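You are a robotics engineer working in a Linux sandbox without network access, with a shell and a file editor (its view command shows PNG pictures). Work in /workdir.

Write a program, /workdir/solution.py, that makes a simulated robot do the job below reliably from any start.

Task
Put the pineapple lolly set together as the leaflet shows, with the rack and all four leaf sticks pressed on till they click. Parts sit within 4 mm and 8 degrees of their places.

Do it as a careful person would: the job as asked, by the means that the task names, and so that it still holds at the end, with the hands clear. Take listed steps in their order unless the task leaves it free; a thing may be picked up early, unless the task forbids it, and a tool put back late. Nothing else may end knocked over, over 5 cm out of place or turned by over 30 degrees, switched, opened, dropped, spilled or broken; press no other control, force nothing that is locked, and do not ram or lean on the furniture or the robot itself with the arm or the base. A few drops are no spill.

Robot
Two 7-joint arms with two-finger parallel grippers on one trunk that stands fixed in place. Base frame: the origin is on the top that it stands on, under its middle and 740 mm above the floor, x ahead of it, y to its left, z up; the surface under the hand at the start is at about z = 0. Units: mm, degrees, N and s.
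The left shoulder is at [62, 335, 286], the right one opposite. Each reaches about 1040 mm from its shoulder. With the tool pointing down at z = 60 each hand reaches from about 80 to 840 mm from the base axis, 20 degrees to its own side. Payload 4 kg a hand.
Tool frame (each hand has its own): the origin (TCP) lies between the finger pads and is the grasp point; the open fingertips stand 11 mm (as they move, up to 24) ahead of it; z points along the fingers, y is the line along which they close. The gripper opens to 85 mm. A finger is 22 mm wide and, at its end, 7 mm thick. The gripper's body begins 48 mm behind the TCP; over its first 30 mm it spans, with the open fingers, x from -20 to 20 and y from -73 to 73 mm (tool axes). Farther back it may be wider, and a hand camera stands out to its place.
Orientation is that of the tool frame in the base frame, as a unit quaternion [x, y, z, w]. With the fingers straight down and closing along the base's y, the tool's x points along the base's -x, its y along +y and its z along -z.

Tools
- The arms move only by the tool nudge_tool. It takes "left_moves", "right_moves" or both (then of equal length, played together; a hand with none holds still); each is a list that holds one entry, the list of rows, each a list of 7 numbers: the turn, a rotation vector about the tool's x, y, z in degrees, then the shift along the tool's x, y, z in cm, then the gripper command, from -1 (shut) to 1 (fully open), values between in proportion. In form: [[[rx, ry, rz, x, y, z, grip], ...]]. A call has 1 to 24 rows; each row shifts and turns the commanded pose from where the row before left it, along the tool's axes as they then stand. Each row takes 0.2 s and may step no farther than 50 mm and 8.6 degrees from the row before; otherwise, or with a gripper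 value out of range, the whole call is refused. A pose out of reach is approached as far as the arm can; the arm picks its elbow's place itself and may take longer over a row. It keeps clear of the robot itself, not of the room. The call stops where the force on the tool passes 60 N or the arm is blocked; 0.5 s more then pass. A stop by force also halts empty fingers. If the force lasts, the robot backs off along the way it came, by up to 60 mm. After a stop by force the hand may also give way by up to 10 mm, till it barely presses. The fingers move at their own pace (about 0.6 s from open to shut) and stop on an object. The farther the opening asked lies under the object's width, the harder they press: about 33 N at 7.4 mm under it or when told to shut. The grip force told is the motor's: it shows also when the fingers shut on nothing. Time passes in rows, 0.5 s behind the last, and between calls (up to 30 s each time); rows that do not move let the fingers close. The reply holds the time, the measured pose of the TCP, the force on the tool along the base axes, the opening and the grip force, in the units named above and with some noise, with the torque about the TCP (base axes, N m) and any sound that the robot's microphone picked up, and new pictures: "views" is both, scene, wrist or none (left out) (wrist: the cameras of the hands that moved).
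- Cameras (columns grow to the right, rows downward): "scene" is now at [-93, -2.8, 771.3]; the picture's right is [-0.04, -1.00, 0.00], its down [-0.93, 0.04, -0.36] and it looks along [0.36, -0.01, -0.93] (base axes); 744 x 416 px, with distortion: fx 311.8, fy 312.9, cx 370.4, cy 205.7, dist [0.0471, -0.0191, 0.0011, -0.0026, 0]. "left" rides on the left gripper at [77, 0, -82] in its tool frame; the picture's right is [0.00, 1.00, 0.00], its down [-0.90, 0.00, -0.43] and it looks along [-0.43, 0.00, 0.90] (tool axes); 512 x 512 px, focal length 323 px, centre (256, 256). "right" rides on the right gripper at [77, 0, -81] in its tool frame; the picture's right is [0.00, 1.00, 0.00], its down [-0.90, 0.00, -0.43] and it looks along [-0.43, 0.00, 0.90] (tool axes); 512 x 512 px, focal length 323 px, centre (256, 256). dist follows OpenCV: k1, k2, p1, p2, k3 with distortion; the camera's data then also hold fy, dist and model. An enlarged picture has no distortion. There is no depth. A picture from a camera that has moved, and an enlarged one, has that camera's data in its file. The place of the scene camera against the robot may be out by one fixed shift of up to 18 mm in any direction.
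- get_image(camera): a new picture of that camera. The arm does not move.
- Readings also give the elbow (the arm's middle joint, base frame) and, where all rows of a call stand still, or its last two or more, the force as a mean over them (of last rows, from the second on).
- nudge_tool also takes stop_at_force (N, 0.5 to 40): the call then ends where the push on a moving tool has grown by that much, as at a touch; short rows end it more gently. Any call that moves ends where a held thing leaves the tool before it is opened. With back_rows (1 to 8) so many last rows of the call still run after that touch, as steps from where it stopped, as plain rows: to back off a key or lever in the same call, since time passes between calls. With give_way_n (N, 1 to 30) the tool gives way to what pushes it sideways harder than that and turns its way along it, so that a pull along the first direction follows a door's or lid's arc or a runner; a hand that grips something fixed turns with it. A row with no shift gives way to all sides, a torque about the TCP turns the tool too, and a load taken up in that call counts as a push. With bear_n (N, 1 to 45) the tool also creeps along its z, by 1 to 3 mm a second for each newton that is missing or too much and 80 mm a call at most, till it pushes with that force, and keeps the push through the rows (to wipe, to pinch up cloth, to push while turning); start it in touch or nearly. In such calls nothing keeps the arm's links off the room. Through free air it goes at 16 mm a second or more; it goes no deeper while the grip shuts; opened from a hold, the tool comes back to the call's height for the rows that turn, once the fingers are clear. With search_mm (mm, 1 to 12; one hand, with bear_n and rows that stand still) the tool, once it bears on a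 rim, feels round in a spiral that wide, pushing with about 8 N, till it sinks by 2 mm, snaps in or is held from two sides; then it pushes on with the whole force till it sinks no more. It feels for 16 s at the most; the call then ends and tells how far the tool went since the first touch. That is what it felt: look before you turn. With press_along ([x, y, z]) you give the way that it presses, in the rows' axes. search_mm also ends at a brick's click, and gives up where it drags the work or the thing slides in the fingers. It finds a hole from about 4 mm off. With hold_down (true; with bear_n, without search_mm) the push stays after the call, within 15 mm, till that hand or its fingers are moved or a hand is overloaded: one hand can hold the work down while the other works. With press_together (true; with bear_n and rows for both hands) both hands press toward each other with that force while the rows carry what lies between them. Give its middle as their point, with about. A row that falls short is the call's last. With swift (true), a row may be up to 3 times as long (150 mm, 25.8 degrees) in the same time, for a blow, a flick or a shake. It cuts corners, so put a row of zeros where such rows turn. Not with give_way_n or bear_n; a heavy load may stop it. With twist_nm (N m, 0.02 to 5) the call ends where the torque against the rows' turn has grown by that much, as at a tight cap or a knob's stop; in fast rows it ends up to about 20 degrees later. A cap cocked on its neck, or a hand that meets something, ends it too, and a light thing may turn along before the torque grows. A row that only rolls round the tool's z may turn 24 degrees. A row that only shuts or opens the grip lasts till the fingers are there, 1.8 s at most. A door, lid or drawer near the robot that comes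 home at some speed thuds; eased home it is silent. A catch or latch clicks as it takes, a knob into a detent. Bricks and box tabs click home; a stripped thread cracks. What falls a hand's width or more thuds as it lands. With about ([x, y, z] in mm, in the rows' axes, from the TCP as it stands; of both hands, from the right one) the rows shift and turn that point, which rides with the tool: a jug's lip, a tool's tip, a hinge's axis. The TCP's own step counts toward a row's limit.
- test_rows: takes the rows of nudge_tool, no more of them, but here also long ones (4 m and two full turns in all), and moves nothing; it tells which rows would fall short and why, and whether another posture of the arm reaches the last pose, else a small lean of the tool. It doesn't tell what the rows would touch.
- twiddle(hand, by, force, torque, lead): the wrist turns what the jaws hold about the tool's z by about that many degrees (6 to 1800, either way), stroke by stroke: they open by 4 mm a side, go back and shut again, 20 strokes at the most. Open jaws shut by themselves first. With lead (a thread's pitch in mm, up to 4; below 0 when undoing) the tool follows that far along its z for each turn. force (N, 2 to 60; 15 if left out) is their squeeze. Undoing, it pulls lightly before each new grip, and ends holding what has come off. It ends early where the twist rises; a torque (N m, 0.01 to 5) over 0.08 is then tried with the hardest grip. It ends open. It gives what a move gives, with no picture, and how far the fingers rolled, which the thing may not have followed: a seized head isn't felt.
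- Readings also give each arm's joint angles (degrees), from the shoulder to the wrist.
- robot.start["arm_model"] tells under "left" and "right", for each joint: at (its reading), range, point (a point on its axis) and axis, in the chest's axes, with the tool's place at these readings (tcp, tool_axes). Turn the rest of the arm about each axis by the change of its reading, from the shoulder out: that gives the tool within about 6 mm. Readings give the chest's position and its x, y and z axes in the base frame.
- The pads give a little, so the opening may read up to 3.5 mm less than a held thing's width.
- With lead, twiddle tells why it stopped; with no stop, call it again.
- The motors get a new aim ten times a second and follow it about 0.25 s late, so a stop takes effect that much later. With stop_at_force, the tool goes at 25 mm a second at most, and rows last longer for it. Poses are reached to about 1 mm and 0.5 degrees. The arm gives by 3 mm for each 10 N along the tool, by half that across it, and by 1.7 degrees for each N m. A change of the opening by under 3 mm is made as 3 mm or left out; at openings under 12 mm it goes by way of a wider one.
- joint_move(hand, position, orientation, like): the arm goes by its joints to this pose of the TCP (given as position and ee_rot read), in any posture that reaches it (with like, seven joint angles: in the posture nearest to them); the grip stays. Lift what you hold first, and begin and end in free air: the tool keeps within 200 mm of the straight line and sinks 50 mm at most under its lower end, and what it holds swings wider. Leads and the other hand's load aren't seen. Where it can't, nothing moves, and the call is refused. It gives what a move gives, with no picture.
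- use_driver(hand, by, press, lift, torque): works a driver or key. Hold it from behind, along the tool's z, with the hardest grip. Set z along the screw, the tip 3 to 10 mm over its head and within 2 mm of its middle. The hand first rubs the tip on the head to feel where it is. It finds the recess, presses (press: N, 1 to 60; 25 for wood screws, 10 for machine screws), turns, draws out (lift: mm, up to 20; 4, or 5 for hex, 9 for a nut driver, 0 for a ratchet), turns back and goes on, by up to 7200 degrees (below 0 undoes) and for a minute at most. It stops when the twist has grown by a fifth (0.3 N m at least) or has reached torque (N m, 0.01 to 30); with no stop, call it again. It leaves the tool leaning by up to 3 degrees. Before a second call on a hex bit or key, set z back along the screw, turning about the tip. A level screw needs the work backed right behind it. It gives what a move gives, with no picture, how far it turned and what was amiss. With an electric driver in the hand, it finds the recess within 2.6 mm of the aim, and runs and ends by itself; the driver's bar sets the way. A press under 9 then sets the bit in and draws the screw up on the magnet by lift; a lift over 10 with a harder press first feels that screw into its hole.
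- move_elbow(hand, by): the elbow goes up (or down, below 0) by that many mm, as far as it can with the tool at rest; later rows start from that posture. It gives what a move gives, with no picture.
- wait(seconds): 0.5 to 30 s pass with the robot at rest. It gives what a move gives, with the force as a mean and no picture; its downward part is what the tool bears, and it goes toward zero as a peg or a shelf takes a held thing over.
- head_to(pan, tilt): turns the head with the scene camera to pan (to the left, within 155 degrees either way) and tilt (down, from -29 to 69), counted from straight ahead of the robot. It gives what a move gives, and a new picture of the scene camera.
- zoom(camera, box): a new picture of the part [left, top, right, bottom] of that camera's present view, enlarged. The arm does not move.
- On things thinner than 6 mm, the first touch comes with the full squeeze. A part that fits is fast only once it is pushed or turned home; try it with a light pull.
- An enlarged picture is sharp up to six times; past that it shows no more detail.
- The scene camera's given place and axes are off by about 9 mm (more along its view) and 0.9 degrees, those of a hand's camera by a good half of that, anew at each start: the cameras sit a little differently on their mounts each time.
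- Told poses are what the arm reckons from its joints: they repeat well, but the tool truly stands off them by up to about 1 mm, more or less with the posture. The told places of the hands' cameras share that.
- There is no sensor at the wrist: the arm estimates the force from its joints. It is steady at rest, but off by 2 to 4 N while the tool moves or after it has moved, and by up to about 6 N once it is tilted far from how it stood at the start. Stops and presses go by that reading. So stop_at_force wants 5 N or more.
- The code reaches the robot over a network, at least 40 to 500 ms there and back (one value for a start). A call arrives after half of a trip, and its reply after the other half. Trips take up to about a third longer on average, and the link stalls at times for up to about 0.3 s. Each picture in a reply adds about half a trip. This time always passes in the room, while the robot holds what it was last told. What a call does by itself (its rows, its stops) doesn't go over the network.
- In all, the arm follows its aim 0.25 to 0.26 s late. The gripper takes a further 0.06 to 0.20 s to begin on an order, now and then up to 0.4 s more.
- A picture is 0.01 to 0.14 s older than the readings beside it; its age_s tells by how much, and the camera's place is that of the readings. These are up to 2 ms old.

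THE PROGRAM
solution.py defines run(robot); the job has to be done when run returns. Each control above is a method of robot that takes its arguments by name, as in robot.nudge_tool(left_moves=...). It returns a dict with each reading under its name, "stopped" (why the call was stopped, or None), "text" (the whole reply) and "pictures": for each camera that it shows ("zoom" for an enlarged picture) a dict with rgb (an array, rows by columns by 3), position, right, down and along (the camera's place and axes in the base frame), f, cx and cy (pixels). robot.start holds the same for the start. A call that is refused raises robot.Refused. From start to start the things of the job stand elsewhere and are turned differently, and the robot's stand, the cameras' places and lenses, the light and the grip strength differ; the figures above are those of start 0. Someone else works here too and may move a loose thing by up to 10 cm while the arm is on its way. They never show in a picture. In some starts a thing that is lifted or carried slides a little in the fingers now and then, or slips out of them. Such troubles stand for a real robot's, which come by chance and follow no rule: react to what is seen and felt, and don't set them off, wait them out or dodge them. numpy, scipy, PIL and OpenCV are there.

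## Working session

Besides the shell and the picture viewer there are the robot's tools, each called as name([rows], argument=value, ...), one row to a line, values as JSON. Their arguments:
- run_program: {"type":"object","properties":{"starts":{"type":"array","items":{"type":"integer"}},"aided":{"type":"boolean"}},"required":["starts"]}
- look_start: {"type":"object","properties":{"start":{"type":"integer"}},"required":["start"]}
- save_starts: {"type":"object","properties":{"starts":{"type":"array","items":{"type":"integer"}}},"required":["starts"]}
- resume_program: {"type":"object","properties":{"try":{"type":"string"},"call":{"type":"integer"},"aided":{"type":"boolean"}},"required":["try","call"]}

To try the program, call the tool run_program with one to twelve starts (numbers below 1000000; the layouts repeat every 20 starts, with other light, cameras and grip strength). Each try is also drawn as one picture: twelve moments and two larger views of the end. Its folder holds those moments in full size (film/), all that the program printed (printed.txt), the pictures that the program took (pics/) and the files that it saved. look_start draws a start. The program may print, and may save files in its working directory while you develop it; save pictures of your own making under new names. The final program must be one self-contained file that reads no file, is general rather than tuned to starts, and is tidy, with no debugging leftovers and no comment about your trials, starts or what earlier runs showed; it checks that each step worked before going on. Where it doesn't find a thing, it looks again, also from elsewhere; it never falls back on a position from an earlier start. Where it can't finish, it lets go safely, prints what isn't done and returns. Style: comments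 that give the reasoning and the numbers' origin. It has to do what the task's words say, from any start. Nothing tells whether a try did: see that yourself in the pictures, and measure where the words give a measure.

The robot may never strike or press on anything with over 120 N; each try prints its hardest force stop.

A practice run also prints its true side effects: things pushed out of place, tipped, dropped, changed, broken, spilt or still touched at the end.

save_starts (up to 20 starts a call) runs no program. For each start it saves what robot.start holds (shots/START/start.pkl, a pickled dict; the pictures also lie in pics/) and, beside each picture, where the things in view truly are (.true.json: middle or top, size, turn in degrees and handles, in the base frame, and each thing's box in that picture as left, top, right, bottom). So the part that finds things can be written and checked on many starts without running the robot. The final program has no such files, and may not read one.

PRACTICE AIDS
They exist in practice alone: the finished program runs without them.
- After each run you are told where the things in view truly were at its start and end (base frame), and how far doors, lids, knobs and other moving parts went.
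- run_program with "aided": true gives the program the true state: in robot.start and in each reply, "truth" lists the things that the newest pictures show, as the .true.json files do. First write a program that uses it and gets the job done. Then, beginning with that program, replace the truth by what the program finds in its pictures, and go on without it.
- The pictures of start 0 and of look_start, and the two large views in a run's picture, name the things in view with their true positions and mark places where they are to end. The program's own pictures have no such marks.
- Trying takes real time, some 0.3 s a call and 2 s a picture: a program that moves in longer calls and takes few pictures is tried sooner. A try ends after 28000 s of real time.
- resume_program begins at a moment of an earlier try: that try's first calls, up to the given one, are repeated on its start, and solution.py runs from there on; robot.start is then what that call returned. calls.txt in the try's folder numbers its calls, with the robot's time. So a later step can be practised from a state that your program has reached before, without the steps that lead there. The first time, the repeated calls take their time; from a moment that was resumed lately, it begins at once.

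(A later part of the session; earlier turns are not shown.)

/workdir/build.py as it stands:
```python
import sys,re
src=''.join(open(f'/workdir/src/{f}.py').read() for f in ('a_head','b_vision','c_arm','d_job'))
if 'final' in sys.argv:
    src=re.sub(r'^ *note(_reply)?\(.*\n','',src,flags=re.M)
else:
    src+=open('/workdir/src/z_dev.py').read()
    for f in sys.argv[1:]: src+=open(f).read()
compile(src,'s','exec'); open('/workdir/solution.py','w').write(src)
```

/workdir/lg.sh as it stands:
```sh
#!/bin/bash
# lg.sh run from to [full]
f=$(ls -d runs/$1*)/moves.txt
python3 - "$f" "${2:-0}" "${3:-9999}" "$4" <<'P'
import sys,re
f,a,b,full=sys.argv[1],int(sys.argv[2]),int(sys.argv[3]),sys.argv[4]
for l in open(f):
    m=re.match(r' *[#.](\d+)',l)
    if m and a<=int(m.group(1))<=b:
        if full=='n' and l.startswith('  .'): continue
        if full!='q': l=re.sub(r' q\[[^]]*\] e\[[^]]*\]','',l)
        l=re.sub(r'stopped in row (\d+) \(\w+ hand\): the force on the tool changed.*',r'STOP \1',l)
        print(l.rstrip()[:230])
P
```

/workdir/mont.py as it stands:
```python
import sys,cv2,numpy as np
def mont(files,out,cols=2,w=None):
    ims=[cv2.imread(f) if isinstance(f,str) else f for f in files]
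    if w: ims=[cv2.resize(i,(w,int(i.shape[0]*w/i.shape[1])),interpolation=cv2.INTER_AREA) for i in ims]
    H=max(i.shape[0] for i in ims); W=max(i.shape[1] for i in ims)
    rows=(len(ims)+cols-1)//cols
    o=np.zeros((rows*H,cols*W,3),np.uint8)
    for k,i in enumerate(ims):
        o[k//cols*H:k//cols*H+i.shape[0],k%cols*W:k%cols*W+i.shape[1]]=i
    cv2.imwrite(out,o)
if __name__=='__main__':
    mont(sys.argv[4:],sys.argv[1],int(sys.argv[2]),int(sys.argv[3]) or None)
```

run_program(starts=[310200,310221,452342,518763,77704,693125,840586,129947,365008,904469,236830,581291])

```text
start 310200: the program ran to its end; ended at 386 s after 214 calls; force stops 0; side effects: none; picture: runs/043_start310200/film.png
truly, at the start (base frame, mm): lolly stand middle [277.0, -1.0, 35.0], turned -91.0 degrees; lolly mould middle [180.0, 255.0, 40.0], turned -90.0 degrees; lolly mould middle [179.0, 165.0, 40.0], turned -90.0 degrees; lolly mould middle [179.0, -170.0, 40.0], turned -91.0 degrees; lolly mould middle [178.0, -260.0, 40.0], turned -91.0 degrees; lolly rack middle [312.0, 209.0, 16.0], turned -75.0 degrees; leaf stick middle [359.0, -157.0, 56.0], turned -91.0 degrees; leaf stick middle [357.0, -277.0, 56.0], turned -91.0 degrees; leaf stick middle [281.0, -156.0, 56.0], turned -91.0 degrees; leaf stick middle [279.0, -276.0, 56.0], turned -91.0 degrees; leaflet middle [525.0, -105.0, 133.0], turned -91.0 degrees; baking tray middle [268.0, -216.0, 29.0], turned -91.0 degrees
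truly, at the end (base frame, mm): lolly stand middle [275.0, -1.0, 35.0], turned -92.0 degrees; lolly mould middle [245.0, 32.0, 45.0], turned -117.0 degrees; lolly mould middle [309.0, 29.0, 45.0], turned -71.0 degrees; lolly mould middle [242.0, -32.0, 45.0], turned -72.0 degrees; lolly mould middle [306.0, -35.0, 45.0], turned -102.0 degrees; lolly rack middle [275.0, -1.0, 56.0], turned -92.0 degrees; leaf stick middle [309.0, 29.0, 73.0], turned -65.0 degrees; leaf stick middle [306.0, -35.0, 73.0], turned -50.0 degrees; leaf stick middle [245.0, 32.0, 73.0], turned -52.0 degrees; leaf stick middle [242.0, -32.0, 73.0], turned -1.0 degrees; baking tray middle [268.0, -216.0, 29.0], turned -91.0 degrees; baking tray middle [270.0, 209.0, 6.0], turned -90.0 degrees; leaflet middle [564.0, -71.0, 133.0], turned -90.0 degrees

start 310221: the program ran to its end; ended at 364 s after 208 calls; force stops 0; side effects: none; picture: runs/043_start310221/film.png
truly, at the start (base frame, mm): lolly stand middle [288.0, -19.0, 35.0], turned -177.0 degrees; lolly mould middle [173.0, 255.0, 40.0], turned -88.0 degrees; lolly mould middle [177.0, 165.0, 40.0], turned -88.0 degrees; lolly mould middle [180.0, -180.0, 40.0], turned -89.0 degrees; lolly mould middle [182.0, -270.0, 40.0], turned -89.0 degrees; lolly rack middle [307.0, 215.0, 16.0], turned -73.0 degrees; leaf stick middle [360.0, -162.0, 56.0], turned -89.0 degrees; leaf stick middle [362.0, -282.0, 56.0], turned -89.0 degrees; leaf stick middle [282.0, -164.0, 56.0], turned -89.0 degrees; leaf stick middle [284.0, -283.0, 56.0], turned -89.0 degrees; leaflet middle [543.0, 4.0, 133.0], turned -91.0 degrees; baking tray middle [265.0, 213.0, 6.0], turned -88.0 degrees; baking tray middle [271.0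, -224.0, 29.0], turned -89.0 degrees
truly, at the end (base frame, mm): lolly stand middle [288.0, -20.0, 35.0], turned -177.0 degrees; lolly mould middle [320.0, 15.0, 45.0], turned -79.0 degrees; lolly mould middle [255.0, 11.0, 45.0], turned -90.0 degrees; lolly mould middle [323.0, -51.0, 45.0], turned -117.0 degrees; lolly mould middle [257.0, -54.0, 45.0], turned -91.0 degrees; lolly rack middle [288.0, -20.0, 56.0], turned -88.0 degrees; leaf stick middle [320.0, 15.0, 73.0], turned -65.0 degrees; leaf stick middle [323.0, -51.0, 73.0], turned -50.0 degrees; leaf stick middle [255.0, 11.0, 73.0], turned -51.0 degrees; leaf stick middle [257.0, -54.0, 73.0], turned -4.0 degrees; baking tray middle [271.0, -224.0, 29.0], turned -89.0 degrees; baking tray middle [265.0, 213.0, 6.0], turned -88.0 degrees

start 452342: the program ran to its end; ended at 498 s after 234 calls; force stops 0; side effects: none; picture: runs/043_start452342/film.png
truly, at the start (base frame, mm): lolly stand middle [255.0, 34.0, 35.0], turned -20.0 degrees; lolly mould middle [233.0, 300.0, 40.0], turned -90.0 degrees; lolly mould middle [233.0, 210.0, 40.0], turned -90.0 degrees; lolly mould middle [224.0, -159.0, 40.0], turned -87.0 degrees; lolly mould middle [228.0, -249.0, 40.0], turned -87.0 degrees; lolly rack middle [365.0, 255.0, 16.0], turned -75.0 degrees; leaf stick middle [404.0, -136.0, 56.0], turned -87.0 degrees; leaf stick middle [409.0, -256.0, 56.0], turned -87.0 degrees; leaf stick middle [326.0, -139.0, 56.0], turned -87.0 degrees; leaf stick middle [331.0, -259.0, 56.0], turned -87.0 degrees; leaflet middle [579.0, 27.0, 133.0], turned -88.0 degrees; baking tray middle [316.0, -200.0, 29.0], turned -87.0 degrees; baking tray middle [323.0, 255.0, 6.0],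 turned -90.0 degrees
truly, at the end (base frame, mm): lolly stand middle [254.0, 34.0, 35.0], turned -20.0 degrees; lolly mould middle [234.0, 75.0, 45.0], turned -135.0 degrees; lolly mould middle [295.0, 52.0, 45.0], turned -106.0 degrees; lolly mould middle [213.0, 14.0, 45.0], turned -69.0 degrees; lolly mould middle [273.0, -8.0, 45.0], turned -102.0 degrees; lolly rack middle [254.0, 34.0, 56.0], turned -110.0 degrees; leaf stick middle [234.0, 75.0, 73.0], turned -51.0 degrees; leaf stick middle [213.0, 14.0, 73.0], turned -17.0 degrees; leaf stick middle [295.0, 52.0, 73.0], turned -64.0 degrees; leaf stick middle [273.0, -8.0, 73.0], turned -31.0 degrees; baking tray middle [316.0, -199.0, 29.0], turned -87.0 degrees; baking tray middle [323.0, 255.0, 6.0], turned -90.0 degrees

start 518763: the program ran to its end; ended at 429 s after 211 calls; force stops 0; side effects: none; picture: runs/043_start518763/film.png
truly, at the start (base frame, mm): lolly stand middle [255.0, 165.0, 35.0], turned -90.0 degrees; lolly mould middle [178.0, 418.0, 40.0], turned -90.0 degrees; lolly mould middle [178.0, 328.0, 40.0], turned -90.0 degrees; lolly mould middle [183.0, -40.0, 40.0], turned -90.0 degrees; lolly mould middle [183.0, -130.0, 40.0], turned -90.0 degrees; lolly rack middle [310.0, 373.0, 16.0], turned -75.0 degrees; leaf stick middle [363.0, -25.0, 56.0], turned -90.0 degrees; leaf stick middle [363.0, -145.0, 56.0], turned -90.0 degrees; leaf stick middle [285.0, -25.0, 56.0], turned -90.0 degrees; leaf stick middle [285.0, -145.0, 56.0], turned -90.0 degrees; leaflet middle [529.0, 135.0, 133.0], turned -91.0 degrees; baking tray middle [273.0, -85.0, 29.0], turned -90.0 degrees; baking tray middle [268.0, 373.0, 6.0], turned -90.0 degrees
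truly, at the end (base frame, mm): lolly stand middle [254.0, 166.0, 35.0], turned -90.0 degrees; lolly mould middle [288.0, 199.0, 45.0], turned -153.0 degrees; lolly mould middle [222.0, 198.0, 45.0], turned -110.0 degrees; lolly mould middle [288.0, 134.0, 45.0], turned -150.0 degrees; lolly mould middle [221.0, 134.0, 45.0], turned -60.0 degrees; lolly rack middle [254.0, 166.0, 56.0], turned -90.0 degrees; leaf stick middle [288.0, 199.0, 73.0], turned -69.0 degrees; leaf stick middle [288.0, 134.0, 73.0], turned -57.0 degrees; leaf stick middle [222.0, 198.0, 73.0], turned -71.0 degrees; leaf stick middle [221.0, 134.0, 73.0], turned -46.0 degrees; baking tray middle [268.0, 373.0, 6.0], turned -90.0 degrees; baking tray middle [273.0, -84.0, 29.0], turned -90.0 degrees

start 77704: the program ran to its end; ended at 390 s after 207 calls; force stops 0; side effects: none; picture: runs/043_start77704/film.png
truly, at the start (base frame, mm): lolly stand middle [318.0, -23.0, 35.0], turned 73.0 degrees; lolly mould middle [183.0, 250.0, 40.0], turned -90.0 degrees; lolly mould middle [183.0, 160.0, 40.0], turned -90.0 degrees; lolly mould middle [174.0, -208.0, 40.0], turned -90.0 degrees; lolly mould middle [173.0, -298.0, 40.0], turned -90.0 degrees; lolly rack middle [315.0, 205.0, 16.0], turned -75.0 degrees; leaf stick middle [354.0, -194.0, 56.0], turned -90.0 degrees; leaf stick middle [353.0, -314.0, 56.0], turned -90.0 degrees; leaf stick middle [276.0, -193.0, 56.0], turned -90.0 degrees; leaf stick middle [275.0, -313.0, 56.0], turned -90.0 degrees; leaflet middle [539.0, -32.0, 133.0], turned -91.0 degrees; baking tray middle [264.0, -253.0, 29.0], turned -90.0 degrees; baking tray middle [273.0, 205.0, 6.0], turned -90.0 degrees
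truly, at the end (base frame, mm): lolly stand middle [318.0, -23.0, 35.0], turned 73.0 degrees; lolly mould middle [296.0, 17.0, 45.0], turned -109.0 degrees; lolly mould middle [358.0, 0.0, 45.0], turned -82.0 degrees; lolly mould middle [277.0, -44.0, 45.0], turned -85.0 degrees; lolly mould middle [341.0, -64.0, 45.0], turned -108.0 degrees; lolly rack middle [318.0, -23.0, 56.0], turned -107.0 degrees; leaf stick middle [358.0, 0.0, 73.0], turned -67.0 degrees; leaf stick middle [341.0, -64.0, 73.0], turned -48.0 degrees; leaf stick middle [296.0, 17.0, 73.0], turned -36.0 degrees; leaf stick middle [277.0, -44.0, 73.0], turned 3.0 degrees; baking tray middle [264.0, -253.0, 29.0], turned -90.0 degrees; baking tray middle [273.0, 205.0, 6.0], turned -90.0 degrees; leaflet middle [539.0, -32.0, 133.0], turned -91.0 degrees

start 693125: the program ran to its end; ended at 349 s after 204 calls; force stops 0; side effects: none; picture: runs/043_start693125/film.png
truly, at the start (base frame, mm): lolly stand middle [392.0, 125.0, 35.0], turned -174.0 degrees; lolly mould middle [233.0, 400.0, 40.0], turned -90.0 degrees; lolly mould middle [233.0, 310.0, 40.0], turned -90.0 degrees; lolly mould middle [224.0, -54.0, 40.0], turned -88.0 degrees; lolly mould middle [227.0, -144.0, 40.0], turned -88.0 degrees; lolly rack middle [365.0, 355.0, 16.0], turned -75.0 degrees; leaf stick middle [403.0, -34.0, 56.0], turned -88.0 degrees; leaf stick middle [407.0, -153.0, 56.0], turned -88.0 degrees; leaf stick middle [325.0, -36.0, 56.0], turned -88.0 degrees; leaf stick middle [329.0, -156.0, 56.0], turned -88.0 degrees; leaflet middle [590.0, 46.0, 133.0], turned -90.0 degrees; baking tray middle [315.0, -96.0, 29.0], turned -88.0 degrees; baking tray middle [323.0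, 355.0, 6.0], turned -90.0 degrees
truly, at the end (base frame, mm): lolly stand middle [392.0, 124.0, 35.0], turned -174.0 degrees; lolly mould middle [421.0, 161.0, 45.0], turned -138.0 degrees; lolly mould middle [357.0, 153.0, 45.0], turned -114.0 degrees; lolly mould middle [428.0, 95.0, 45.0], turned -129.0 degrees; lolly mould middle [365.0, 88.0, 45.0], turned -56.0 degrees; lolly rack middle [392.0, 124.0, 56.0], turned -84.0 degrees; leaf stick middle [421.0, 161.0, 73.0], turned -76.0 degrees; leaf stick middle [428.0, 95.0, 73.0], turned -67.0 degrees; leaf stick middle [357.0, 153.0, 73.0], turned -78.0 degrees; leaf stick middle [365.0, 88.0, 73.0], turned -67.0 degrees; baking tray middle [323.0, 355.0, 6.0], turned -90.0 degrees; baking tray middle [315.0, -95.0, 29.0], turned -88.0 degrees

start 840586: the program ran to its end; ended at 392 s after 208 calls; force stops 0; side effects: none; picture: runs/043_start840586/film.png
truly, at the start (base frame, mm): lolly stand middle [195.0, 52.0, 35.0], turned 9.0 degrees; lolly mould middle [223.0, 318.0, 40.0], turned -86.0 degrees; lolly mould middle [229.0, 228.0, 40.0], turned -86.0 degrees; lolly mould middle [233.0, -140.0, 40.0], turned -90.0 degrees; lolly mould middle [233.0, -230.0, 40.0], turned -90.0 degrees; lolly rack middle [358.0, 282.0, 16.0], turned -71.0 degrees; leaf stick middle [413.0, -125.0, 56.0], turned -90.0 degrees; leaf stick middle [413.0, -245.0, 56.0], turned -90.0 degrees; leaf stick middle [335.0, -125.0, 56.0], turned -90.0 degrees; leaf stick middle [335.0, -245.0, 56.0], turned -90.0 degrees; leaflet middle [588.0, 63.0, 133.0], turned -89.0 degrees; baking tray middle [316.0, 279.0, 6.0], turned -86.0 degrees; baking tray middle [323.0, -185.0, 29.0], turned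 -90.0 degrees
truly, at the end (base frame, mm): lolly stand middle [195.0, 53.0, 35.0], turned 8.0 degrees; lolly mould middle [223.0, 90.0, 45.0], turned -91.0 degrees; lolly mould middle [159.0, 81.0, 45.0], turned -123.0 degrees; lolly mould middle [231.0, 26.0, 45.0], turned -119.0 degrees; lolly mould middle [167.0, 17.0, 45.0], turned -34.0 degrees; lolly rack middle [195.0, 53.0, 56.0], turned -82.0 degrees; leaf stick middle [159.0, 81.0, 73.0], turned -89.0 degrees; leaf stick middle [167.0, 17.0, 73.0], turned -5.0 degrees; leaf stick middle [223.0, 90.0, 73.0], turned -58.0 degrees; leaf stick middle [231.0, 26.0, 73.0], turned -28.0 degrees; baking tray middle [323.0, -185.0, 29.0], turned -90.0 degrees; baking tray middle [316.0, 279.0, 6.0], turned -86.0 degrees

start 129947: the program ran to its end; ended at 361 s after 208 calls; force stops 0; side effects: none; picture: runs/043_start129947/film.png
truly, at the start (base frame, mm): lolly stand middle [269.0, -23.0, 35.0], turned -90.0 degrees; lolly mould middle [177.0, 250.0, 40.0], turned -91.0 degrees; lolly mould middle [176.0, 160.0, 40.0], turned -91.0 degrees; lolly mould middle [183.0, -190.0, 40.0], turned -90.0 degrees; lolly mould middle [183.0, -280.0, 40.0], turned -90.0 degrees; lolly rack middle [308.0, 202.0, 16.0], turned -76.0 degrees; leaf stick middle [363.0, -175.0, 56.0], turned -90.0 degrees; leaf stick middle [363.0, -295.0, 56.0], turned -90.0 degrees; leaf stick middle [285.0, -175.0, 56.0], turned -90.0 degrees; leaf stick middle [285.0, -295.0, 56.0], turned -90.0 degrees; leaflet middle [526.0, 85.0, 133.0], turned -91.0 degrees; baking tray middle [273.0, -235.0, 29.0], turned -90.0 degrees
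truly, at the end (base frame, mm): lolly stand middle [269.0, -24.0, 35.0], turned -90.0 degrees; lolly mould middle [302.0, 8.0, 45.0], turned -83.0 degrees; lolly mould middle [237.0, 8.0, 45.0], turned -96.0 degrees; lolly mould middle [301.0, -56.0, 45.0], turned -106.0 degrees; lolly mould middle [237.0, -55.0, 45.0], turned -54.0 degrees; lolly rack middle [269.0, -24.0, 56.0], turned -90.0 degrees; leaf stick middle [237.0, 8.0, 73.0], turned -55.0 degrees; leaf stick middle [237.0, -55.0, 73.0], turned -37.0 degrees; leaf stick middle [302.0, 8.0, 73.0], turned -55.0 degrees; leaf stick middle [301.0, -56.0, 73.0], turned -5.0 degrees; baking tray middle [273.0, -235.0, 29.0], turned -90.0 degrees; baking tray middle [266.0, 203.0, 6.0], turned -91.0 degrees; leaflet middle [526.0, 85.0, 133.0], turned -91.0 degrees

start 365008: the program ran to its end; ended at 367 s after 213 calls; force stops 0; side effects: none; picture: runs/043_start365008/film.png
truly, at the start (base frame, mm): lolly stand middle [305.0, -10.0, 35.0], turned -79.0 degrees; lolly mould middle [182.0, 252.0, 40.0], turned -90.0 degrees; lolly mould middle [181.0, 162.0, 40.0], turned -90.0 degrees; lolly mould middle [178.0, -216.0, 40.0], turned -93.0 degrees; lolly mould middle [174.0, -306.0, 40.0], turned -93.0 degrees; lolly rack middle [314.0, 207.0, 16.0], turned -75.0 degrees; leaf stick middle [359.0, -211.0, 56.0], turned -93.0 degrees; leaf stick middle [353.0, -330.0, 56.0], turned -93.0 degrees; leaf stick middle [281.0, -207.0, 56.0], turned -93.0 degrees; leaf stick middle [275.0, -326.0, 56.0], turned -93.0 degrees; leaflet middle [531.0, -65.0, 133.0], turned -90.0 degrees; baking tray middle [266.0, -266.0, 29.0], turned -93.0 degrees
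truly, at the end (base frame, mm): lolly stand middle [305.0, -10.0, 35.0], turned -79.0 degrees; lolly mould middle [331.0, 28.0, 45.0], turned -78.0 degrees; lolly mould middle [267.0, 15.0, 45.0], turned -92.0 degrees; lolly mould middle [344.0, -36.0, 45.0], turned -91.0 degrees; lolly mould middle [279.0, -48.0, 45.0], turned 38.0 degrees; lolly rack middle [305.0, -10.0, 56.0], turned -78.0 degrees; leaf stick middle [267.0, 15.0, 73.0], turned -57.0 degrees; leaf stick middle [279.0, -48.0, 73.0], turned -25.0 degrees; leaf stick middle [331.0, 28.0, 73.0], turned -37.0 degrees; leaf stick middle [344.0, -36.0, 73.0], turned -2.0 degrees; baking tray middle [266.0, -265.0, 29.0], turned -93.0 degrees; baking tray middle [272.0, 207.0, 6.0], turned -90.0 degrees; leaflet middle [531.0, -65.0, 133.0], turned -90.0 degrees

start 904469: the program ran to its end; ended at 440 s after 227 calls; force stops 0; side effects: none; picture: runs/043_start904469/film.png
truly, at the start (base frame, mm): lolly stand middle [274.0, 7.0, 35.0], turned -94.0 degrees; lolly mould middle [178.0, 267.0, 40.0], turned -92.0 degrees; lolly mould middle [174.0, 177.0, 40.0], turned -92.0 degrees; lolly mould middle [180.0, -177.0, 40.0], turned -90.0 degrees; lolly mould middle [179.0, -267.0, 40.0], turned -90.0 degrees; lolly rack middle [308.0, 217.0, 16.0], turned -77.0 degrees; leaf stick middle [360.0, -163.0, 56.0], turned -90.0 degrees; leaf stick middle [359.0, -283.0, 56.0], turned -90.0 degrees; leaf stick middle [282.0, -163.0, 56.0], turned -90.0 degrees; leaf stick middle [281.0, -283.0, 56.0], turned -90.0 degrees; leaflet middle [536.0, -10.0, 133.0], turned -89.0 degrees; baking tray middle [270.0, -222.0, 29.0], turned -90.0 degrees; baking tray middle [266.0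, 218.0, 6.0], turned -92.0 degrees
truly, at the end (base frame, mm): lolly stand middle [274.0, 7.0, 35.0], turned -94.0 degrees; lolly mould middle [243.0, 42.0, 45.0], turned -118.0 degrees; lolly mould middle [308.0, 37.0, 45.0], turned -72.0 degrees; lolly mould middle [238.0, -24.0, 45.0], turned -69.0 degrees; lolly mould middle [304.0, -29.0, 45.0], turned -98.0 degrees; lolly rack middle [274.0, 7.0, 56.0], turned -94.0 degrees; leaf stick middle [243.0, 42.0, 73.0], turned -56.0 degrees; leaf stick middle [238.0, -24.0, 73.0], turned -40.0 degrees; leaf stick middle [308.0, 37.0, 73.0], turned -57.0 degrees; leaf stick middle [304.0, -29.0, 73.0], turned -8.0 degrees; baking tray middle [269.0, -223.0, 29.0], turned -90.0 degrees; baking tray middle [266.0, 218.0, 6.0], turned -92.0 degrees; leaflet middle [536.0, -10.0, 133.0], turned -89.0 degrees

start 236830: the program ran to its end; ended at 368 s after 207 calls; force stops 0; side effects: none; picture: runs/043_start236830/film.png
truly, at the start (base frame, mm): lolly stand middle [225.0, 85.0, 35.0], turned -90.0 degrees; lolly mould middle [183.0, 350.0, 40.0], turned -90.0 degrees; lolly mould middle [183.0, 260.0, 40.0], turned -90.0 degrees; lolly mould middle [178.0, -79.0, 40.0], turned -89.0 degrees; lolly mould middle [180.0, -169.0, 40.0], turned -89.0 degrees; lolly rack middle [315.0, 305.0, 16.0], turned -75.0 degrees; leaf stick middle [358.0, -60.0, 56.0], turned -89.0 degrees; leaf stick middle [361.0, -180.0, 56.0], turned -89.0 degrees; leaf stick middle [280.0, -62.0, 56.0], turned -89.0 degrees; leaf stick middle [283.0, -182.0, 56.0], turned -89.0 degrees; leaflet middle [525.0, 137.0, 133.0], turned -90.0 degrees; baking tray middle [269.0, -122.0, 29.0], turned -89.0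 degrees; baking tray middle [273.0, 305.0, 6.0], turned -90.0 degrees
truly, at the end (base frame, mm): lolly stand middle [225.0, 85.0, 35.0], turned -90.0 degrees; lolly mould middle [258.0, 117.0, 45.0], turned -129.0 degrees; lolly mould middle [193.0, 118.0, 45.0], turned -117.0 degrees; lolly mould middle [258.0, 54.0, 45.0], turned -150.0 degrees; lolly mould middle [192.0, 53.0, 45.0], turned -56.0 degrees; lolly rack middle [225.0, 85.0, 56.0], turned -90.0 degrees; leaf stick middle [258.0, 117.0, 73.0], turned -64.0 degrees; leaf stick middle [258.0, 54.0, 73.0], turned -53.0 degrees; leaf stick middle [193.0, 118.0, 73.0], turned -67.0 degrees; leaf stick middle [192.0, 53.0, 73.0], turned -83.0 degrees; baking tray middle [273.0, 305.0, 6.0], turned -90.0 degrees; baking tray middle [269.0, -123.0, 29.0], turned -89.0 degrees; leaflet middle [525.0, 137.0, 133.0], turned -90.0 degrees

start 581291: the program ran to its end; ended at 343 s after 206 calls; force stops 0; side effects: none; picture: runs/043_start581291/film.png
truly, at the start (base frame, mm): lolly stand middle [222.0, 26.0, 35.0], turned -97.0 degrees; lolly mould middle [223.0, 292.0, 40.0], turned -88.0 degrees; lolly mould middle [226.0, 202.0, 40.0], turned -88.0 degrees; lolly mould middle [233.0, -140.0, 40.0], turned -90.0 degrees; lolly mould middle [233.0, -230.0, 40.0], turned -90.0 degrees; lolly rack middle [357.0, 251.0, 16.0], turned -73.0 degrees; leaf stick middle [413.0, -125.0, 56.0], turned -90.0 degrees; leaf stick middle [413.0, -245.0, 56.0], turned -90.0 degrees; leaf stick middle [335.0, -125.0, 56.0], turned -90.0 degrees; leaf stick middle [335.0, -245.0, 56.0], turned -90.0 degrees; leaflet middle [573.0, 35.0, 133.0], turned -90.0 degrees; baking tray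 middle [323.0, -185.0, 29.0], turned -90.0 degrees; baking tray middle [315.0, 250.0, 6.0], turned -88.0 degrees
truly, at the end (base frame, mm): lolly stand middle [221.0, 24.0, 35.0], turned -97.0 degrees; lolly mould middle [194.0, 59.0, 45.0], turned -123.0 degrees; lolly mould middle [258.0, 52.0, 45.0], turned -90.0 degrees; lolly mould middle [185.0, -6.0, 45.0], turned -56.0 degrees; lolly mould middle [250.0, -12.0, 45.0], turned -90.0 degrees; lolly rack middle [221.0, 24.0, 56.0], turned -97.0 degrees; leaf stick middle [194.0, 59.0, 73.0], turned -94.0 degrees; leaf stick middle [250.0, -12.0, 73.0], turned -45.0 degrees; leaf stick middle [258.0, 52.0, 73.0], turned -64.0 degrees; leaf stick middle [185.0, -6.0, 73.0], turned -8.0 degrees; baking tray middle [323.0, -185.0, 29.0], turned -90.0 degrees; baking tray middle [315.0, 250.0, 6.0], turned -88.0 degrees
```

View /workdir/runs/043_start310200/film.png

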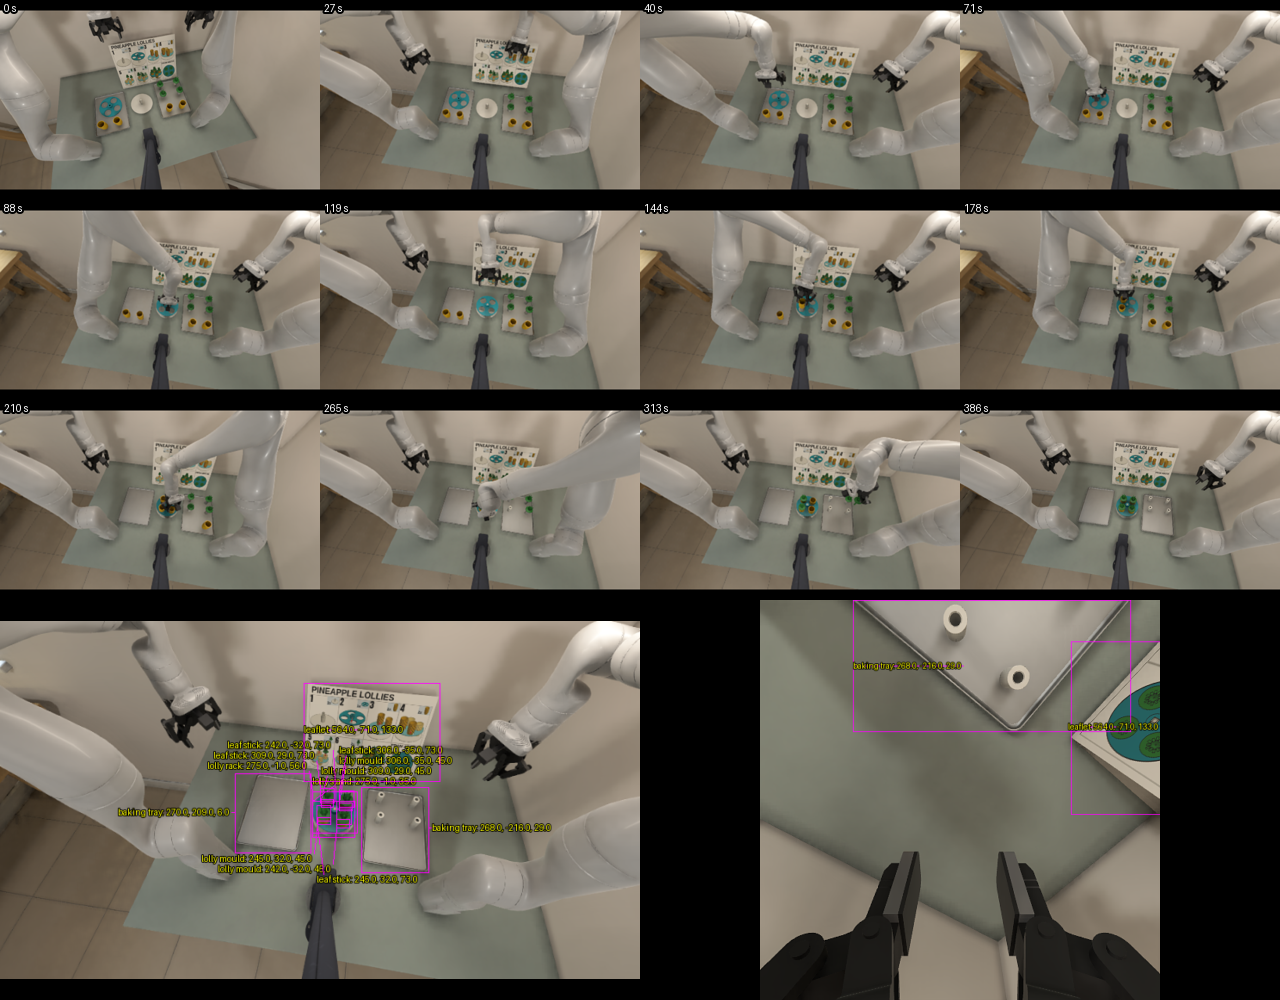

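```bash
cd /workdir && ls runs/043_start310200 runs/043_start310200/film; ls runs/043_start310200/pics | grep png | tr '\n' ' '; head -60 runs/043_start310200/calls.txt | cut -c1-140; cat runs/043_*/printed.txt
```

```text
runs/043_start310200:
calls.txt
film
film.png
pics
printed.txt
solution.py

runs/043_start310200/film:
00_0s.png
01_27s.png
02_40s.png
03_71s.png
04_88s.png
05_119s.png
06_144s.png
07_178s.png
08_210s.png
09_265s.png
10_313s.png
11_386s.png
000_left.png 000_right.png 000_scene.png 007_scene.png 008_zoom.png 018_scene.png 019_zoom.png 021_left.png 025_left.png 027_left.png 031_left.png 034_left.png 037_left.png 038_zoom.png 041_left.png 045_left.png 051_left.png 052_zoom.png 056_left.png 068_right.png 071_right.png 074_right.png 076_right.png 079_right.png 085_left.png 088_left.png 094_left.png 098_left.png 105_left.png 109_left.png 114_left.png 118_left.png 126_right.png 130_right.png 136_right.png 139_right.png 146_right.png 149_right.png 155_right.png 158_right.png 165_right.png 168_right.png 174_right.png 177_right.png 184_right.png 187_right.png 193_right.png 196_right.png 203_right.png 206_right.png 212_right.png 215_right.png 222_right.png 225_right.png 230_right.png 234_right.png 244_left.png 246_left.png 248_left.png 1 0.8 s nudge_tool
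2 1.7 s nudge_tool
3 5.2 s joint_move
4 20.2 s joint_move
5 21.6 s head_to
6 21.9 s zoom
7 24.2 s joint_move
8 26.5 s joint_move
9 27.4 s nudge_tool
10 28.4 s nudge_tool
11 30.6 s joint_move
12 32.4 s joint_move
13 33.4 s joint_move
14 34.6 s head_to
15 34.9 s zoom
16 37.8 s joint_move
17 38.0 s get_image
18 39.2 s nudge_tool
19 40.3 s joint_move
20 40.5 s get_image
21 44.5 s joint_move
22 44.7 s get_image
23 45.7 s nudge_tool
24 50.0 s joint_move
25 50.2 s get_image
26 58.3 s joint_move
27 58.5 s get_image
28 59.5 s nudge_tool
29 63.0 s joint_move
30 63.2 s get_image
31 63.5 s zoom
32 66.2 s joint_move
33 66.5 s get_image
34 68.0 s nudge_tool
35 70.5 s nudge_tool
36 70.7 s get_image
37 72.7 s nudge_tool
38 74.0 s nudge_tool
39 75.9 s nudge_tool
40 78.2 s nudge_tool
41 78.3 s get_image
42 78.6 s zoom
43 80.5 s nudge_tool
44 82.8 s nudge_tool
45 83.0 s get_image
46 85.3 s nudge_tool
47 88.1 s nudge_tool
48 89.2 s nudge_tool
49 90.8 s nudge_tool
50 93.1 s joint_move
51 95.5 s joint_move
52 97.8 s joint_move
53 100.1 s joint_move
54 100.2 s get_image
55 101.2 s nudge_tool
56 102.6 s joint_move
57 102.8 s get_image
58 106.8 s joint_move
59 107.0 s get_image
60 111.4 s joint_move
```

```bash
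cd /workdir && python3 build.py && python3 mont.py tmp/m3.jpg 2 744 runs/043_start310200/pics/000_scene.png runs/043_start310200/pics/007_scene.png runs/043_start310200/film/01_27s.png runs/043_start310200/pics/018_scene.png runs/043_start310200/pics/008_zoom.png runs/043_start310200/pics/019_zoom.png
```

```text
(no output)
```

View /workdir/tmp/m3.jpg

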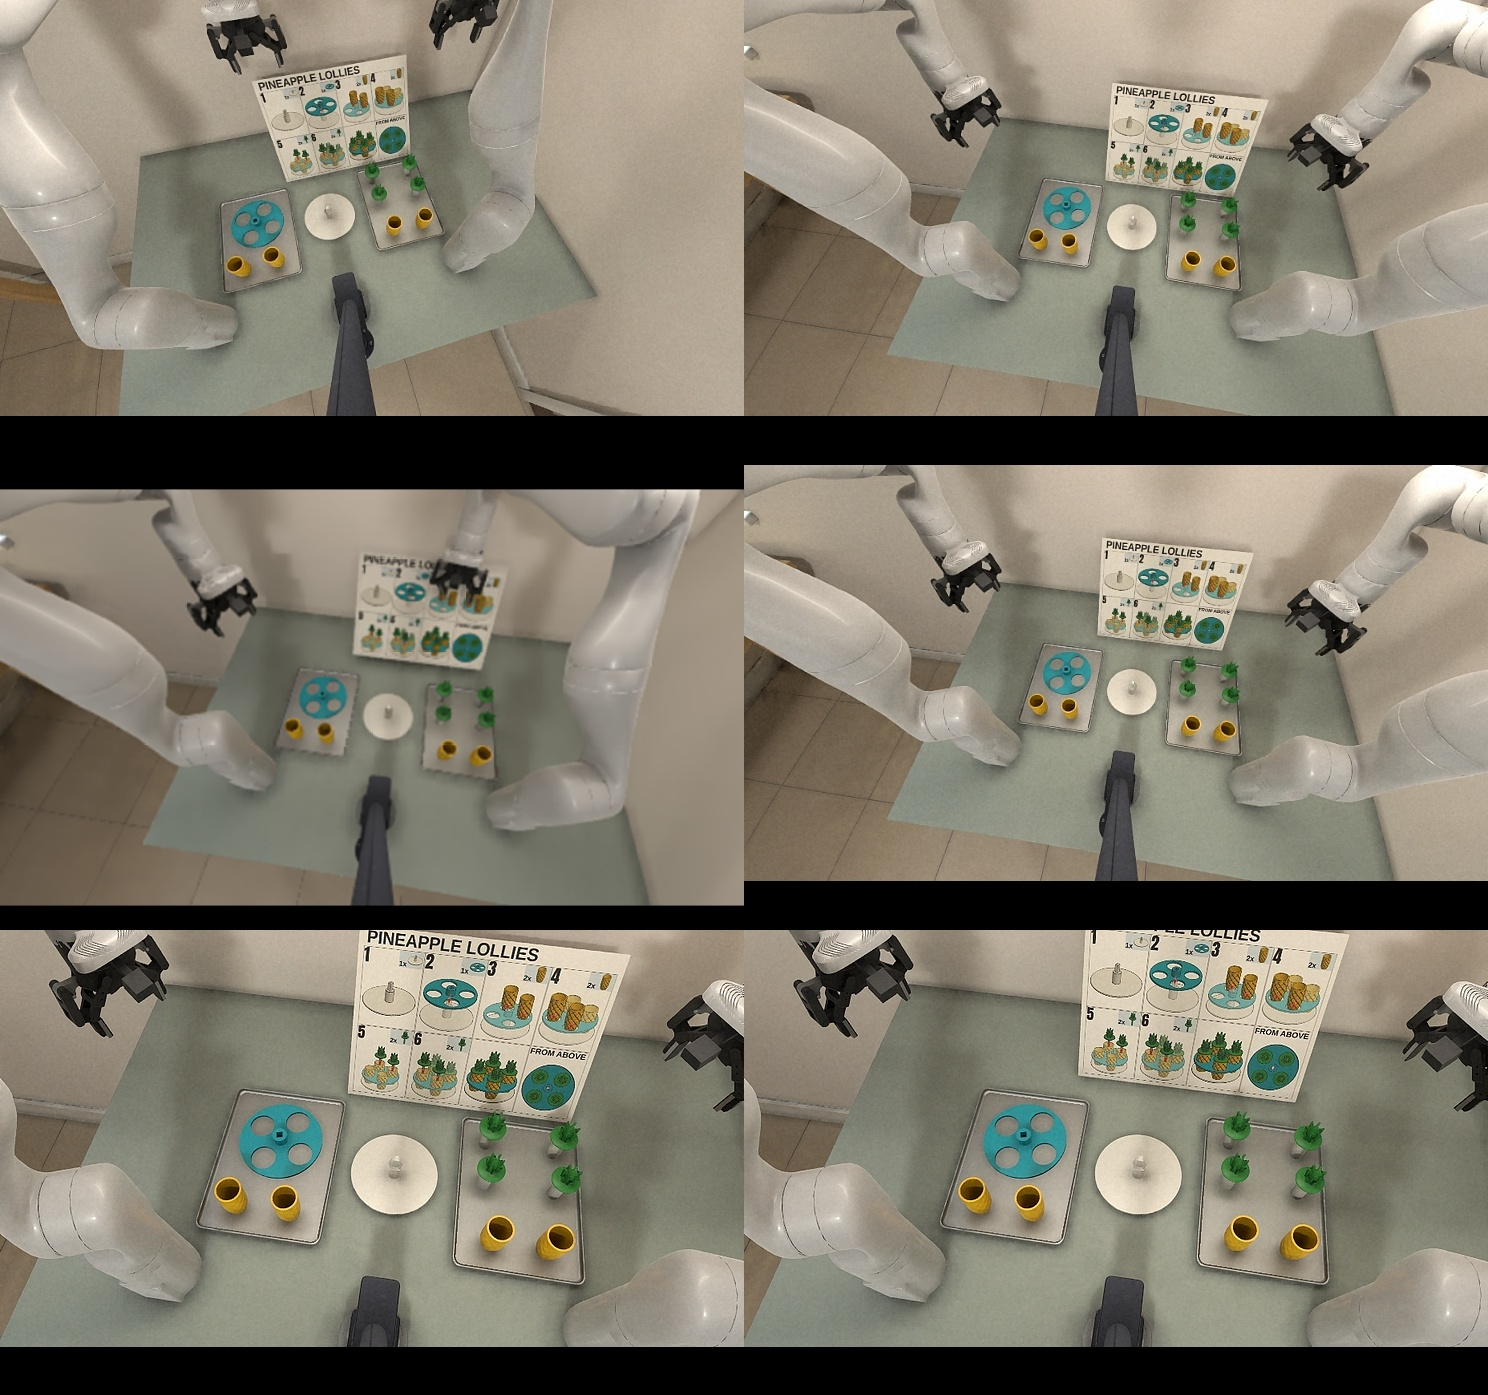

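run_program(starts=[310200], aided=true)

```text
start 310200: the program ran to its end; ended at 399 s after 216 calls; force stops 0; side effects: none; picture: runs/044_start310200/film.png
truly, at the start (base frame, mm): lolly stand middle [277.0, -1.0, 35.0], turned -91.0 degrees; lolly mould middle [180.0, 255.0, 40.0], turned -90.0 degrees; lolly mould middle [179.0, 165.0, 40.0], turned -90.0 degrees; lolly mould middle [179.0, -170.0, 40.0], turned -91.0 degrees; lolly mould middle [178.0, -260.0, 40.0], turned -91.0 degrees; lolly rack middle [312.0, 209.0, 16.0], turned -75.0 degrees; leaf stick middle [359.0, -157.0, 56.0], turned -91.0 degrees; leaf stick middle [357.0, -277.0, 56.0], turned -91.0 degrees; leaf stick middle [281.0, -156.0, 56.0], turned -91.0 degrees; leaf stick middle [279.0, -276.0, 56.0], turned -91.0 degrees; leaflet middle [525.0, -105.0, 133.0], turned -91.0 degrees; baking tray middle [268.0, -216.0, 29.0], turned -91.0 degrees
truly, at the end (base frame, mm): lolly stand middle [276.0, -1.0, 35.0], turned -91.0 degrees; lolly mould middle [245.0, 34.0, 45.0], turned -116.0 degrees; lolly mould middle [310.0, 32.0, 45.0], turned -69.0 degrees; lolly mould middle [243.0, -32.0, 45.0], turned -73.0 degrees; lolly mould middle [308.0, -35.0, 45.0], turned -88.0 degrees; lolly rack middle [276.0, -1.0, 56.0], turned -92.0 degrees; leaf stick middle [310.0, 32.0, 73.0], turned -65.0 degrees; leaf stick middle [308.0, -35.0, 73.0], turned -51.0 degrees; leaf stick middle [245.0, 34.0, 73.0], turned -52.0 degrees; leaf stick middle [243.0, -32.0, 73.0], turned -1.0 degrees; baking tray middle [269.0, -216.0, 29.0], turned -91.0 degrees; baking tray middle [270.0, 209.0, 6.0], turned -90.0 degrees; leaflet middle [564.0, -71.0,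 133.0], turned -90.0 degrees
#8 trouble the right arm was stopped (right hand): the arm was blocked (forearm on something outside); the commanded pose is now the measured one
#215 done True [stick stick stick stick]
real 212 s cpu 7
```

```bash
cd /workdir && ./lg.sh 044 0 24 q | cut -c1-330; grep survey runs/044*/moves.txt
```

```text
  .1 l t0.8 [539.2, 65.9, 336.7] y0 q[16, 36, -28, 54, 16, 93, 141] e[298, 268, 627] F[0.0, 0.1, -0.1] w85.0
  .2 r t1.7 [488.9, -401.1, 347.1] y0 q[34, 26, 70, 81, -25, 90, -146] e[225, -230, 660] F[-0.3, -0.1, 0.4] w85.0
  .3 l t5.2 [359.6, 400.5, 259.9] y57 q[-20, 4, -7, 112, 0, 64, 136] e[81, 344, 706] F[1.6, 0.4, 0.8] w85.0
  .4 r t20.2 [360.4, -380.2, 260.3] y-54 q[-5, 3, 5, 113, 0, 64, 136] e[81, -337, 706] F[1.4, 0.0, 1.6] w85.0
#6 survey <[245.   5.   9.] y0.0 t0.0> <[621. 343.   0.] y0.0 t0.0> rack:[[667.61 -67.3 ] [ 623.99 -173.51] [ 458.79 -263.63] [ 448.   -135.15] [277.45 210.74]] mould:[[ 642.92 -181.99] [ 621.18 -291.28] [ 625.15 -213.85] [153.92 
  .7 r t24.8 [516.1, -224.6, 212.6] y-25 q[12, 26, -3, 90, 3, 63, 139] e[244, -296, 663] F[-0.9, -0.4, 0.8] w85.0
  .8 r t27.2 [591.2, -146.0, 207.0] y-15 q[17, 42, -5, 63, 4, 79, 144] e[333, -254, 597] F[-7.4, -5.1, 8.7] w81.9 the right forearm leant on something, up to 33 N stopped (right hand): the arm was blocked (forearm on something out
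#8 trouble the right arm was stopped (right hand): the arm was blocked (forearm on something outside); the commanded pose is now the measured one
  .9 l t28.0 [359.8, 400.3, 260.1] y57 q[-20, 4, -7, 112, 0, 64, 136] e[81, 344, 706] F[1.3, 0.3, -0.1] w85.0
  .10 r t28.9 [590.9, -146.2, 208.0] y-15 q[17, 42, -5, 63, 4, 80, 143] e[333, -253, 597] F[-5.8, -4.5, 8.5] w82.2
  .11 r t32.0 [475.4, -259.8, 233.7] y-28 q[5, 21, -6, 95, 2, 67, 140] e[211, -322, 679] F[-1.0, -0.4, -0.4] w85.0
  .12 r t33.6 [359.8, -374.4, 259.9] y-53 q[-11, 3, -3, 113, 0, 64, 136] e[78, -339, 706] F[-0.6, 1.6, 2.0] w85.0
  .13 l t34.6 [359.9, 400.4, 260.0] y57 q[-20, 4, -7, 112, 0, 64, 136] e[81, 344, 706] F[1.2, 0.2, -0.1] w85.0
#15 survey <[245.   5.   9.] y0.0 t0.0> <[438. -68.   0.] y0.0 t0.0> rack:[[277.29 210.69]] mould:[[154.06 258.54] [153.08 168.71] [ 150.06 -163.4 ] [ 149.32 -252.51]] stick:[[ 322.1  -148.45] [ 319.69 -264.63] [ 246.13 -147.01] [
  .16 l t38.9 [281.7, 210.7, 165.3] y5 q[21, 5, -8, 132, 2, 43, 145] e[98, 321, 705] F[1.6, 2.2, 0.6] w85.0
#17 calibrate <[318.15 208.97  -1.68] y14.5 t0.3> 1.00
  .18 l t40.3 [282.0, 211.2, 200.5] y5 q[20, 1, -8, 128, 0, 51, 146] e[69, 333, 707] F[0.4, -0.9, -2.5] w85.0
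  .19 l t41.4 [302.3, 206.8, 222.5] y9 q[19, 2, -8, 122, 0, 56, 144] e[72, 332, 706] F[-0.5, -1.1, -1.6] w85.0
#20 calibrate <[318.14 209.15  -2.37] y14.6 t0.5> 1.00
  .21 l t45.6 [323.5, 227.6, 170.4] y74 q[16, 9, -6, 126, 1, 45, 84] e[122, 318, 702] F[-0.6, 0.8, 0.7] w85.0
#22 calibrate <[314.43 214.56  -1.96] y14.6 t0.3> 1.00
  .23 l t46.8 [323.3, 227.4, 174.9] y74 q[16, 8, -6, 126, 1, 46, 84] e[118, 319, 702] F[-0.4, 2.1, -1.1] w85.0
  .24 l t51.1 [314.8, 213.6, 174.8] y140 q[20, 8, -4, 127, 0, 46, 16] e[113, 316, 703] F[1.7, 1.5, 0.6] w85.0
#6 survey <[245.   5.   9.] y0.0 t0.0> <[621. 343.   0.] y0.0 t0.0> rack:[[667.61 -67.3 ] [ 623.99 -173.51] [ 458.79 -263.63] [ 448.   -135.15] [277.45 210.74]] mould:[[ 642.92 -181.99] [ 621.18 -291.28] [ 625.15 -213.85] [153.92 258.63] [153.36 168.86] [ 150.43 -163.16] [ 149.28 -252.52]] stick:[[ 440.06 -147.79] [427.85 -52.18] [ 433.36 -227.03] [ 433.04 -265.23] [ 391.41 -215.93] [ 391.1  -252.61] [ 322.05 -148.54] [ 319.74 -264.68] [ 246.08 -147.13] [ 244.42 -264.39]] 
#15 survey <[245.   5.   9.] y0.0 t0.0> <[438. -68.   0.] y0.0 t0.0> rack:[[277.29 210.69]] mould:[[154.06 258.54] [153.08 168.71] [ 150.06 -163.4 ] [ 149.32 -252.51]] stick:[[ 322.1  -148.45] [ 319.69 -264.63] [ 246.13 -147.01] [ 244.35 -264.23]] 
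```

```bash
cd /workdir && cat plib.py | head -40; cat shots/0/pics/000_scene.true.json | head -c 900; echo; ls runs/043_start310200/pics/008_zoom.json && cat runs/043_start310200/pics/008_zoom.json; ls shots | wc -l; ls -d runs/* | wc -l
```

```text
import numpy as np, pickle
from scipy.spatial.transform import Rotation as Rot
from scipy.optimize import least_squares
UP=np.array([0,0,1.])
def turn(axis,deg): return Rot.from_rotvec(np.radians(deg)*np.asarray(axis,float)).as_matrix()
def tool(yaw=0,lean=0):
    return turn(UP,yaw)@turn([0,1,0],lean)@np.diag([-1.,1,-1])
def rotvec(R): return Rot.from_matrix(R).as_rotvec(degrees=True)
class Chain:
    def __init__(s,start,side):
        m=start['arm_model'][side]; o=np.array(start['chest position'])
        s.at=np.array(m['at']); s.range=np.array(m['range']); s.point=np.array(m['point'])+o; s.axis=np.array(m['axis']); s.axis/=np.linalg.norm(s.axis,axis=1)[:,None]
        s.tcp=np.array(m['tcp'])+o; s.R=Rot.from_matrix(np.array(m['tool_axes']).T).as_matrix(); s.sign=1 if side=='left' else -1
    def fk(s,q):
        Rs=Rot.from_rotvec(s.axis*np.radians(q-s.at)[:,None]).as_matrix()
        R=np.eye(3); t=np.zeros(3); pts=[]; ax=[]
        for Ri,p,a in zip(Rs,s.point,s.axis):
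            pts.append(R@p+t); ax.append(R@a); t=t+R@(p-Ri@p); R=R@Ri
        return R@s.tcp+t,R@s.R,np.array(pts),np.array(ax)
    def ik(s,p,R,j3=-10):
        w=np.array(p)-310*R[:,2]-s.point[1]; az=np.degrees(np.arctan2(w[1],w[0])); yaw=np.degrees(np.arctan2(-R[0,1],R[1,1]))
        q=np.array([-s.sign*az,25,j3,110,0,50,180-(s.sign*(yaw-az))%360])
        free=[0,1,3,4,5,6]
        for _ in range(40):
            p1,R1,pts,ax=s.fk(q)
            e=np.r_[p-p1,200*np.radians(rotvec(R@R1.T))]
            if np.linalg.norm(e)<.05: break
            J=np.vstack([np.cross(ax,p1-pts).T,200*ax.T])[:,free]
            d=np.degrees(np.linalg.solve(J.T@J+25*np.eye(6),J.T@e)); q[free]+=d*min(1,20/abs(d).max())
        else: return None
        return (q+180)%360-180
class B:
    def __init__(s,robot):
        s.r=robot; s.last=robot.start; s.g={'left':1,'right':1}; s.log=[]; s.ch={h:Chain(robot.start,h) for h in s.g}; s.truth=robot.start.get('truth')
    def pose(s,h): return np.array(s.last[h+'_position']),Rot.from_quat(s.last[h+'_ee_rot']).as_matrix()
    def rows(s,h,p,R,step=30,n=None):
        p0,R0=s.pose(h); p=np.array(p,float); rv=rotvec(R0.T@R)
        n=n or max(1,int(np.ceil(max(np.linalg.norm(p-p0)/step,np.linalg.norm(rv)/8))))
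        return [[float(x) for x in (*(rv/n),*((R0@turn(rv,i/n)).T@(p-p0)/n/10),s.g[h])] for i in range(n)]
    def rep(s,tag,h,p=None,R=None):
{"time_s": 0.0, "things": [{"name": "lolly stand", "centre": [277.0, -1.0, 35.0], "size": [152.0, 152.0, 70.0], "yaw": -91.0, "tilt": 0, "foot_top_z": [0.0, 70.0], "box": [333, 160, 390, 213]}, {"name": "lolly mould", "centre": [180.0, 255.0, 40.0], "size": [42.0, 42.0, 72.0], "yaw": -90.0, "tilt": 0, "foot_top_z": [4.0, 76.0], "box": [242, 206, 268, 230]}, {"name": "lolly mould", "centre": [179.0, 165.0, 40.0], "size": [42.0, 42.0, 72.0], "yaw": -90.0, "tilt": 0, "foot_top_z": [4.0, 76.0], "box": [282, 205, 304, 228]}, {"name": "lolly mould", "centre": [179.0, -170.0, 40.0], "size": [42.0, 42.0, 72.0], "yaw": -91.0, "tilt": 0, "foot_top_z": [4.0, 76.0], "box": [423, 200, 444, 224]}, {"name": "lolly mould", "centre": [178.0, -260.0, 40.0], "size": [42.0, 42.0, 72.0], "yaw": -91.0, "tilt": 0, "foot_top_z": [4.0, 76.0], "box": [458, 199, 482, 224]}, {"name": "lolly rack", "centre": [312.0,
runs/043_start310200/pics/008_zoom.json
{"position": [-83.5, 10.8, 778.6], "right": [0.1403, -0.9901, 0.0], "down": [-0.8817, -0.1249, -0.455], "along": [0.4505, 0.0638, -0.8905], "f": 483.9, "cx": 363.7, "cy": 207.3, "age_s": 0.045}166
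156
```

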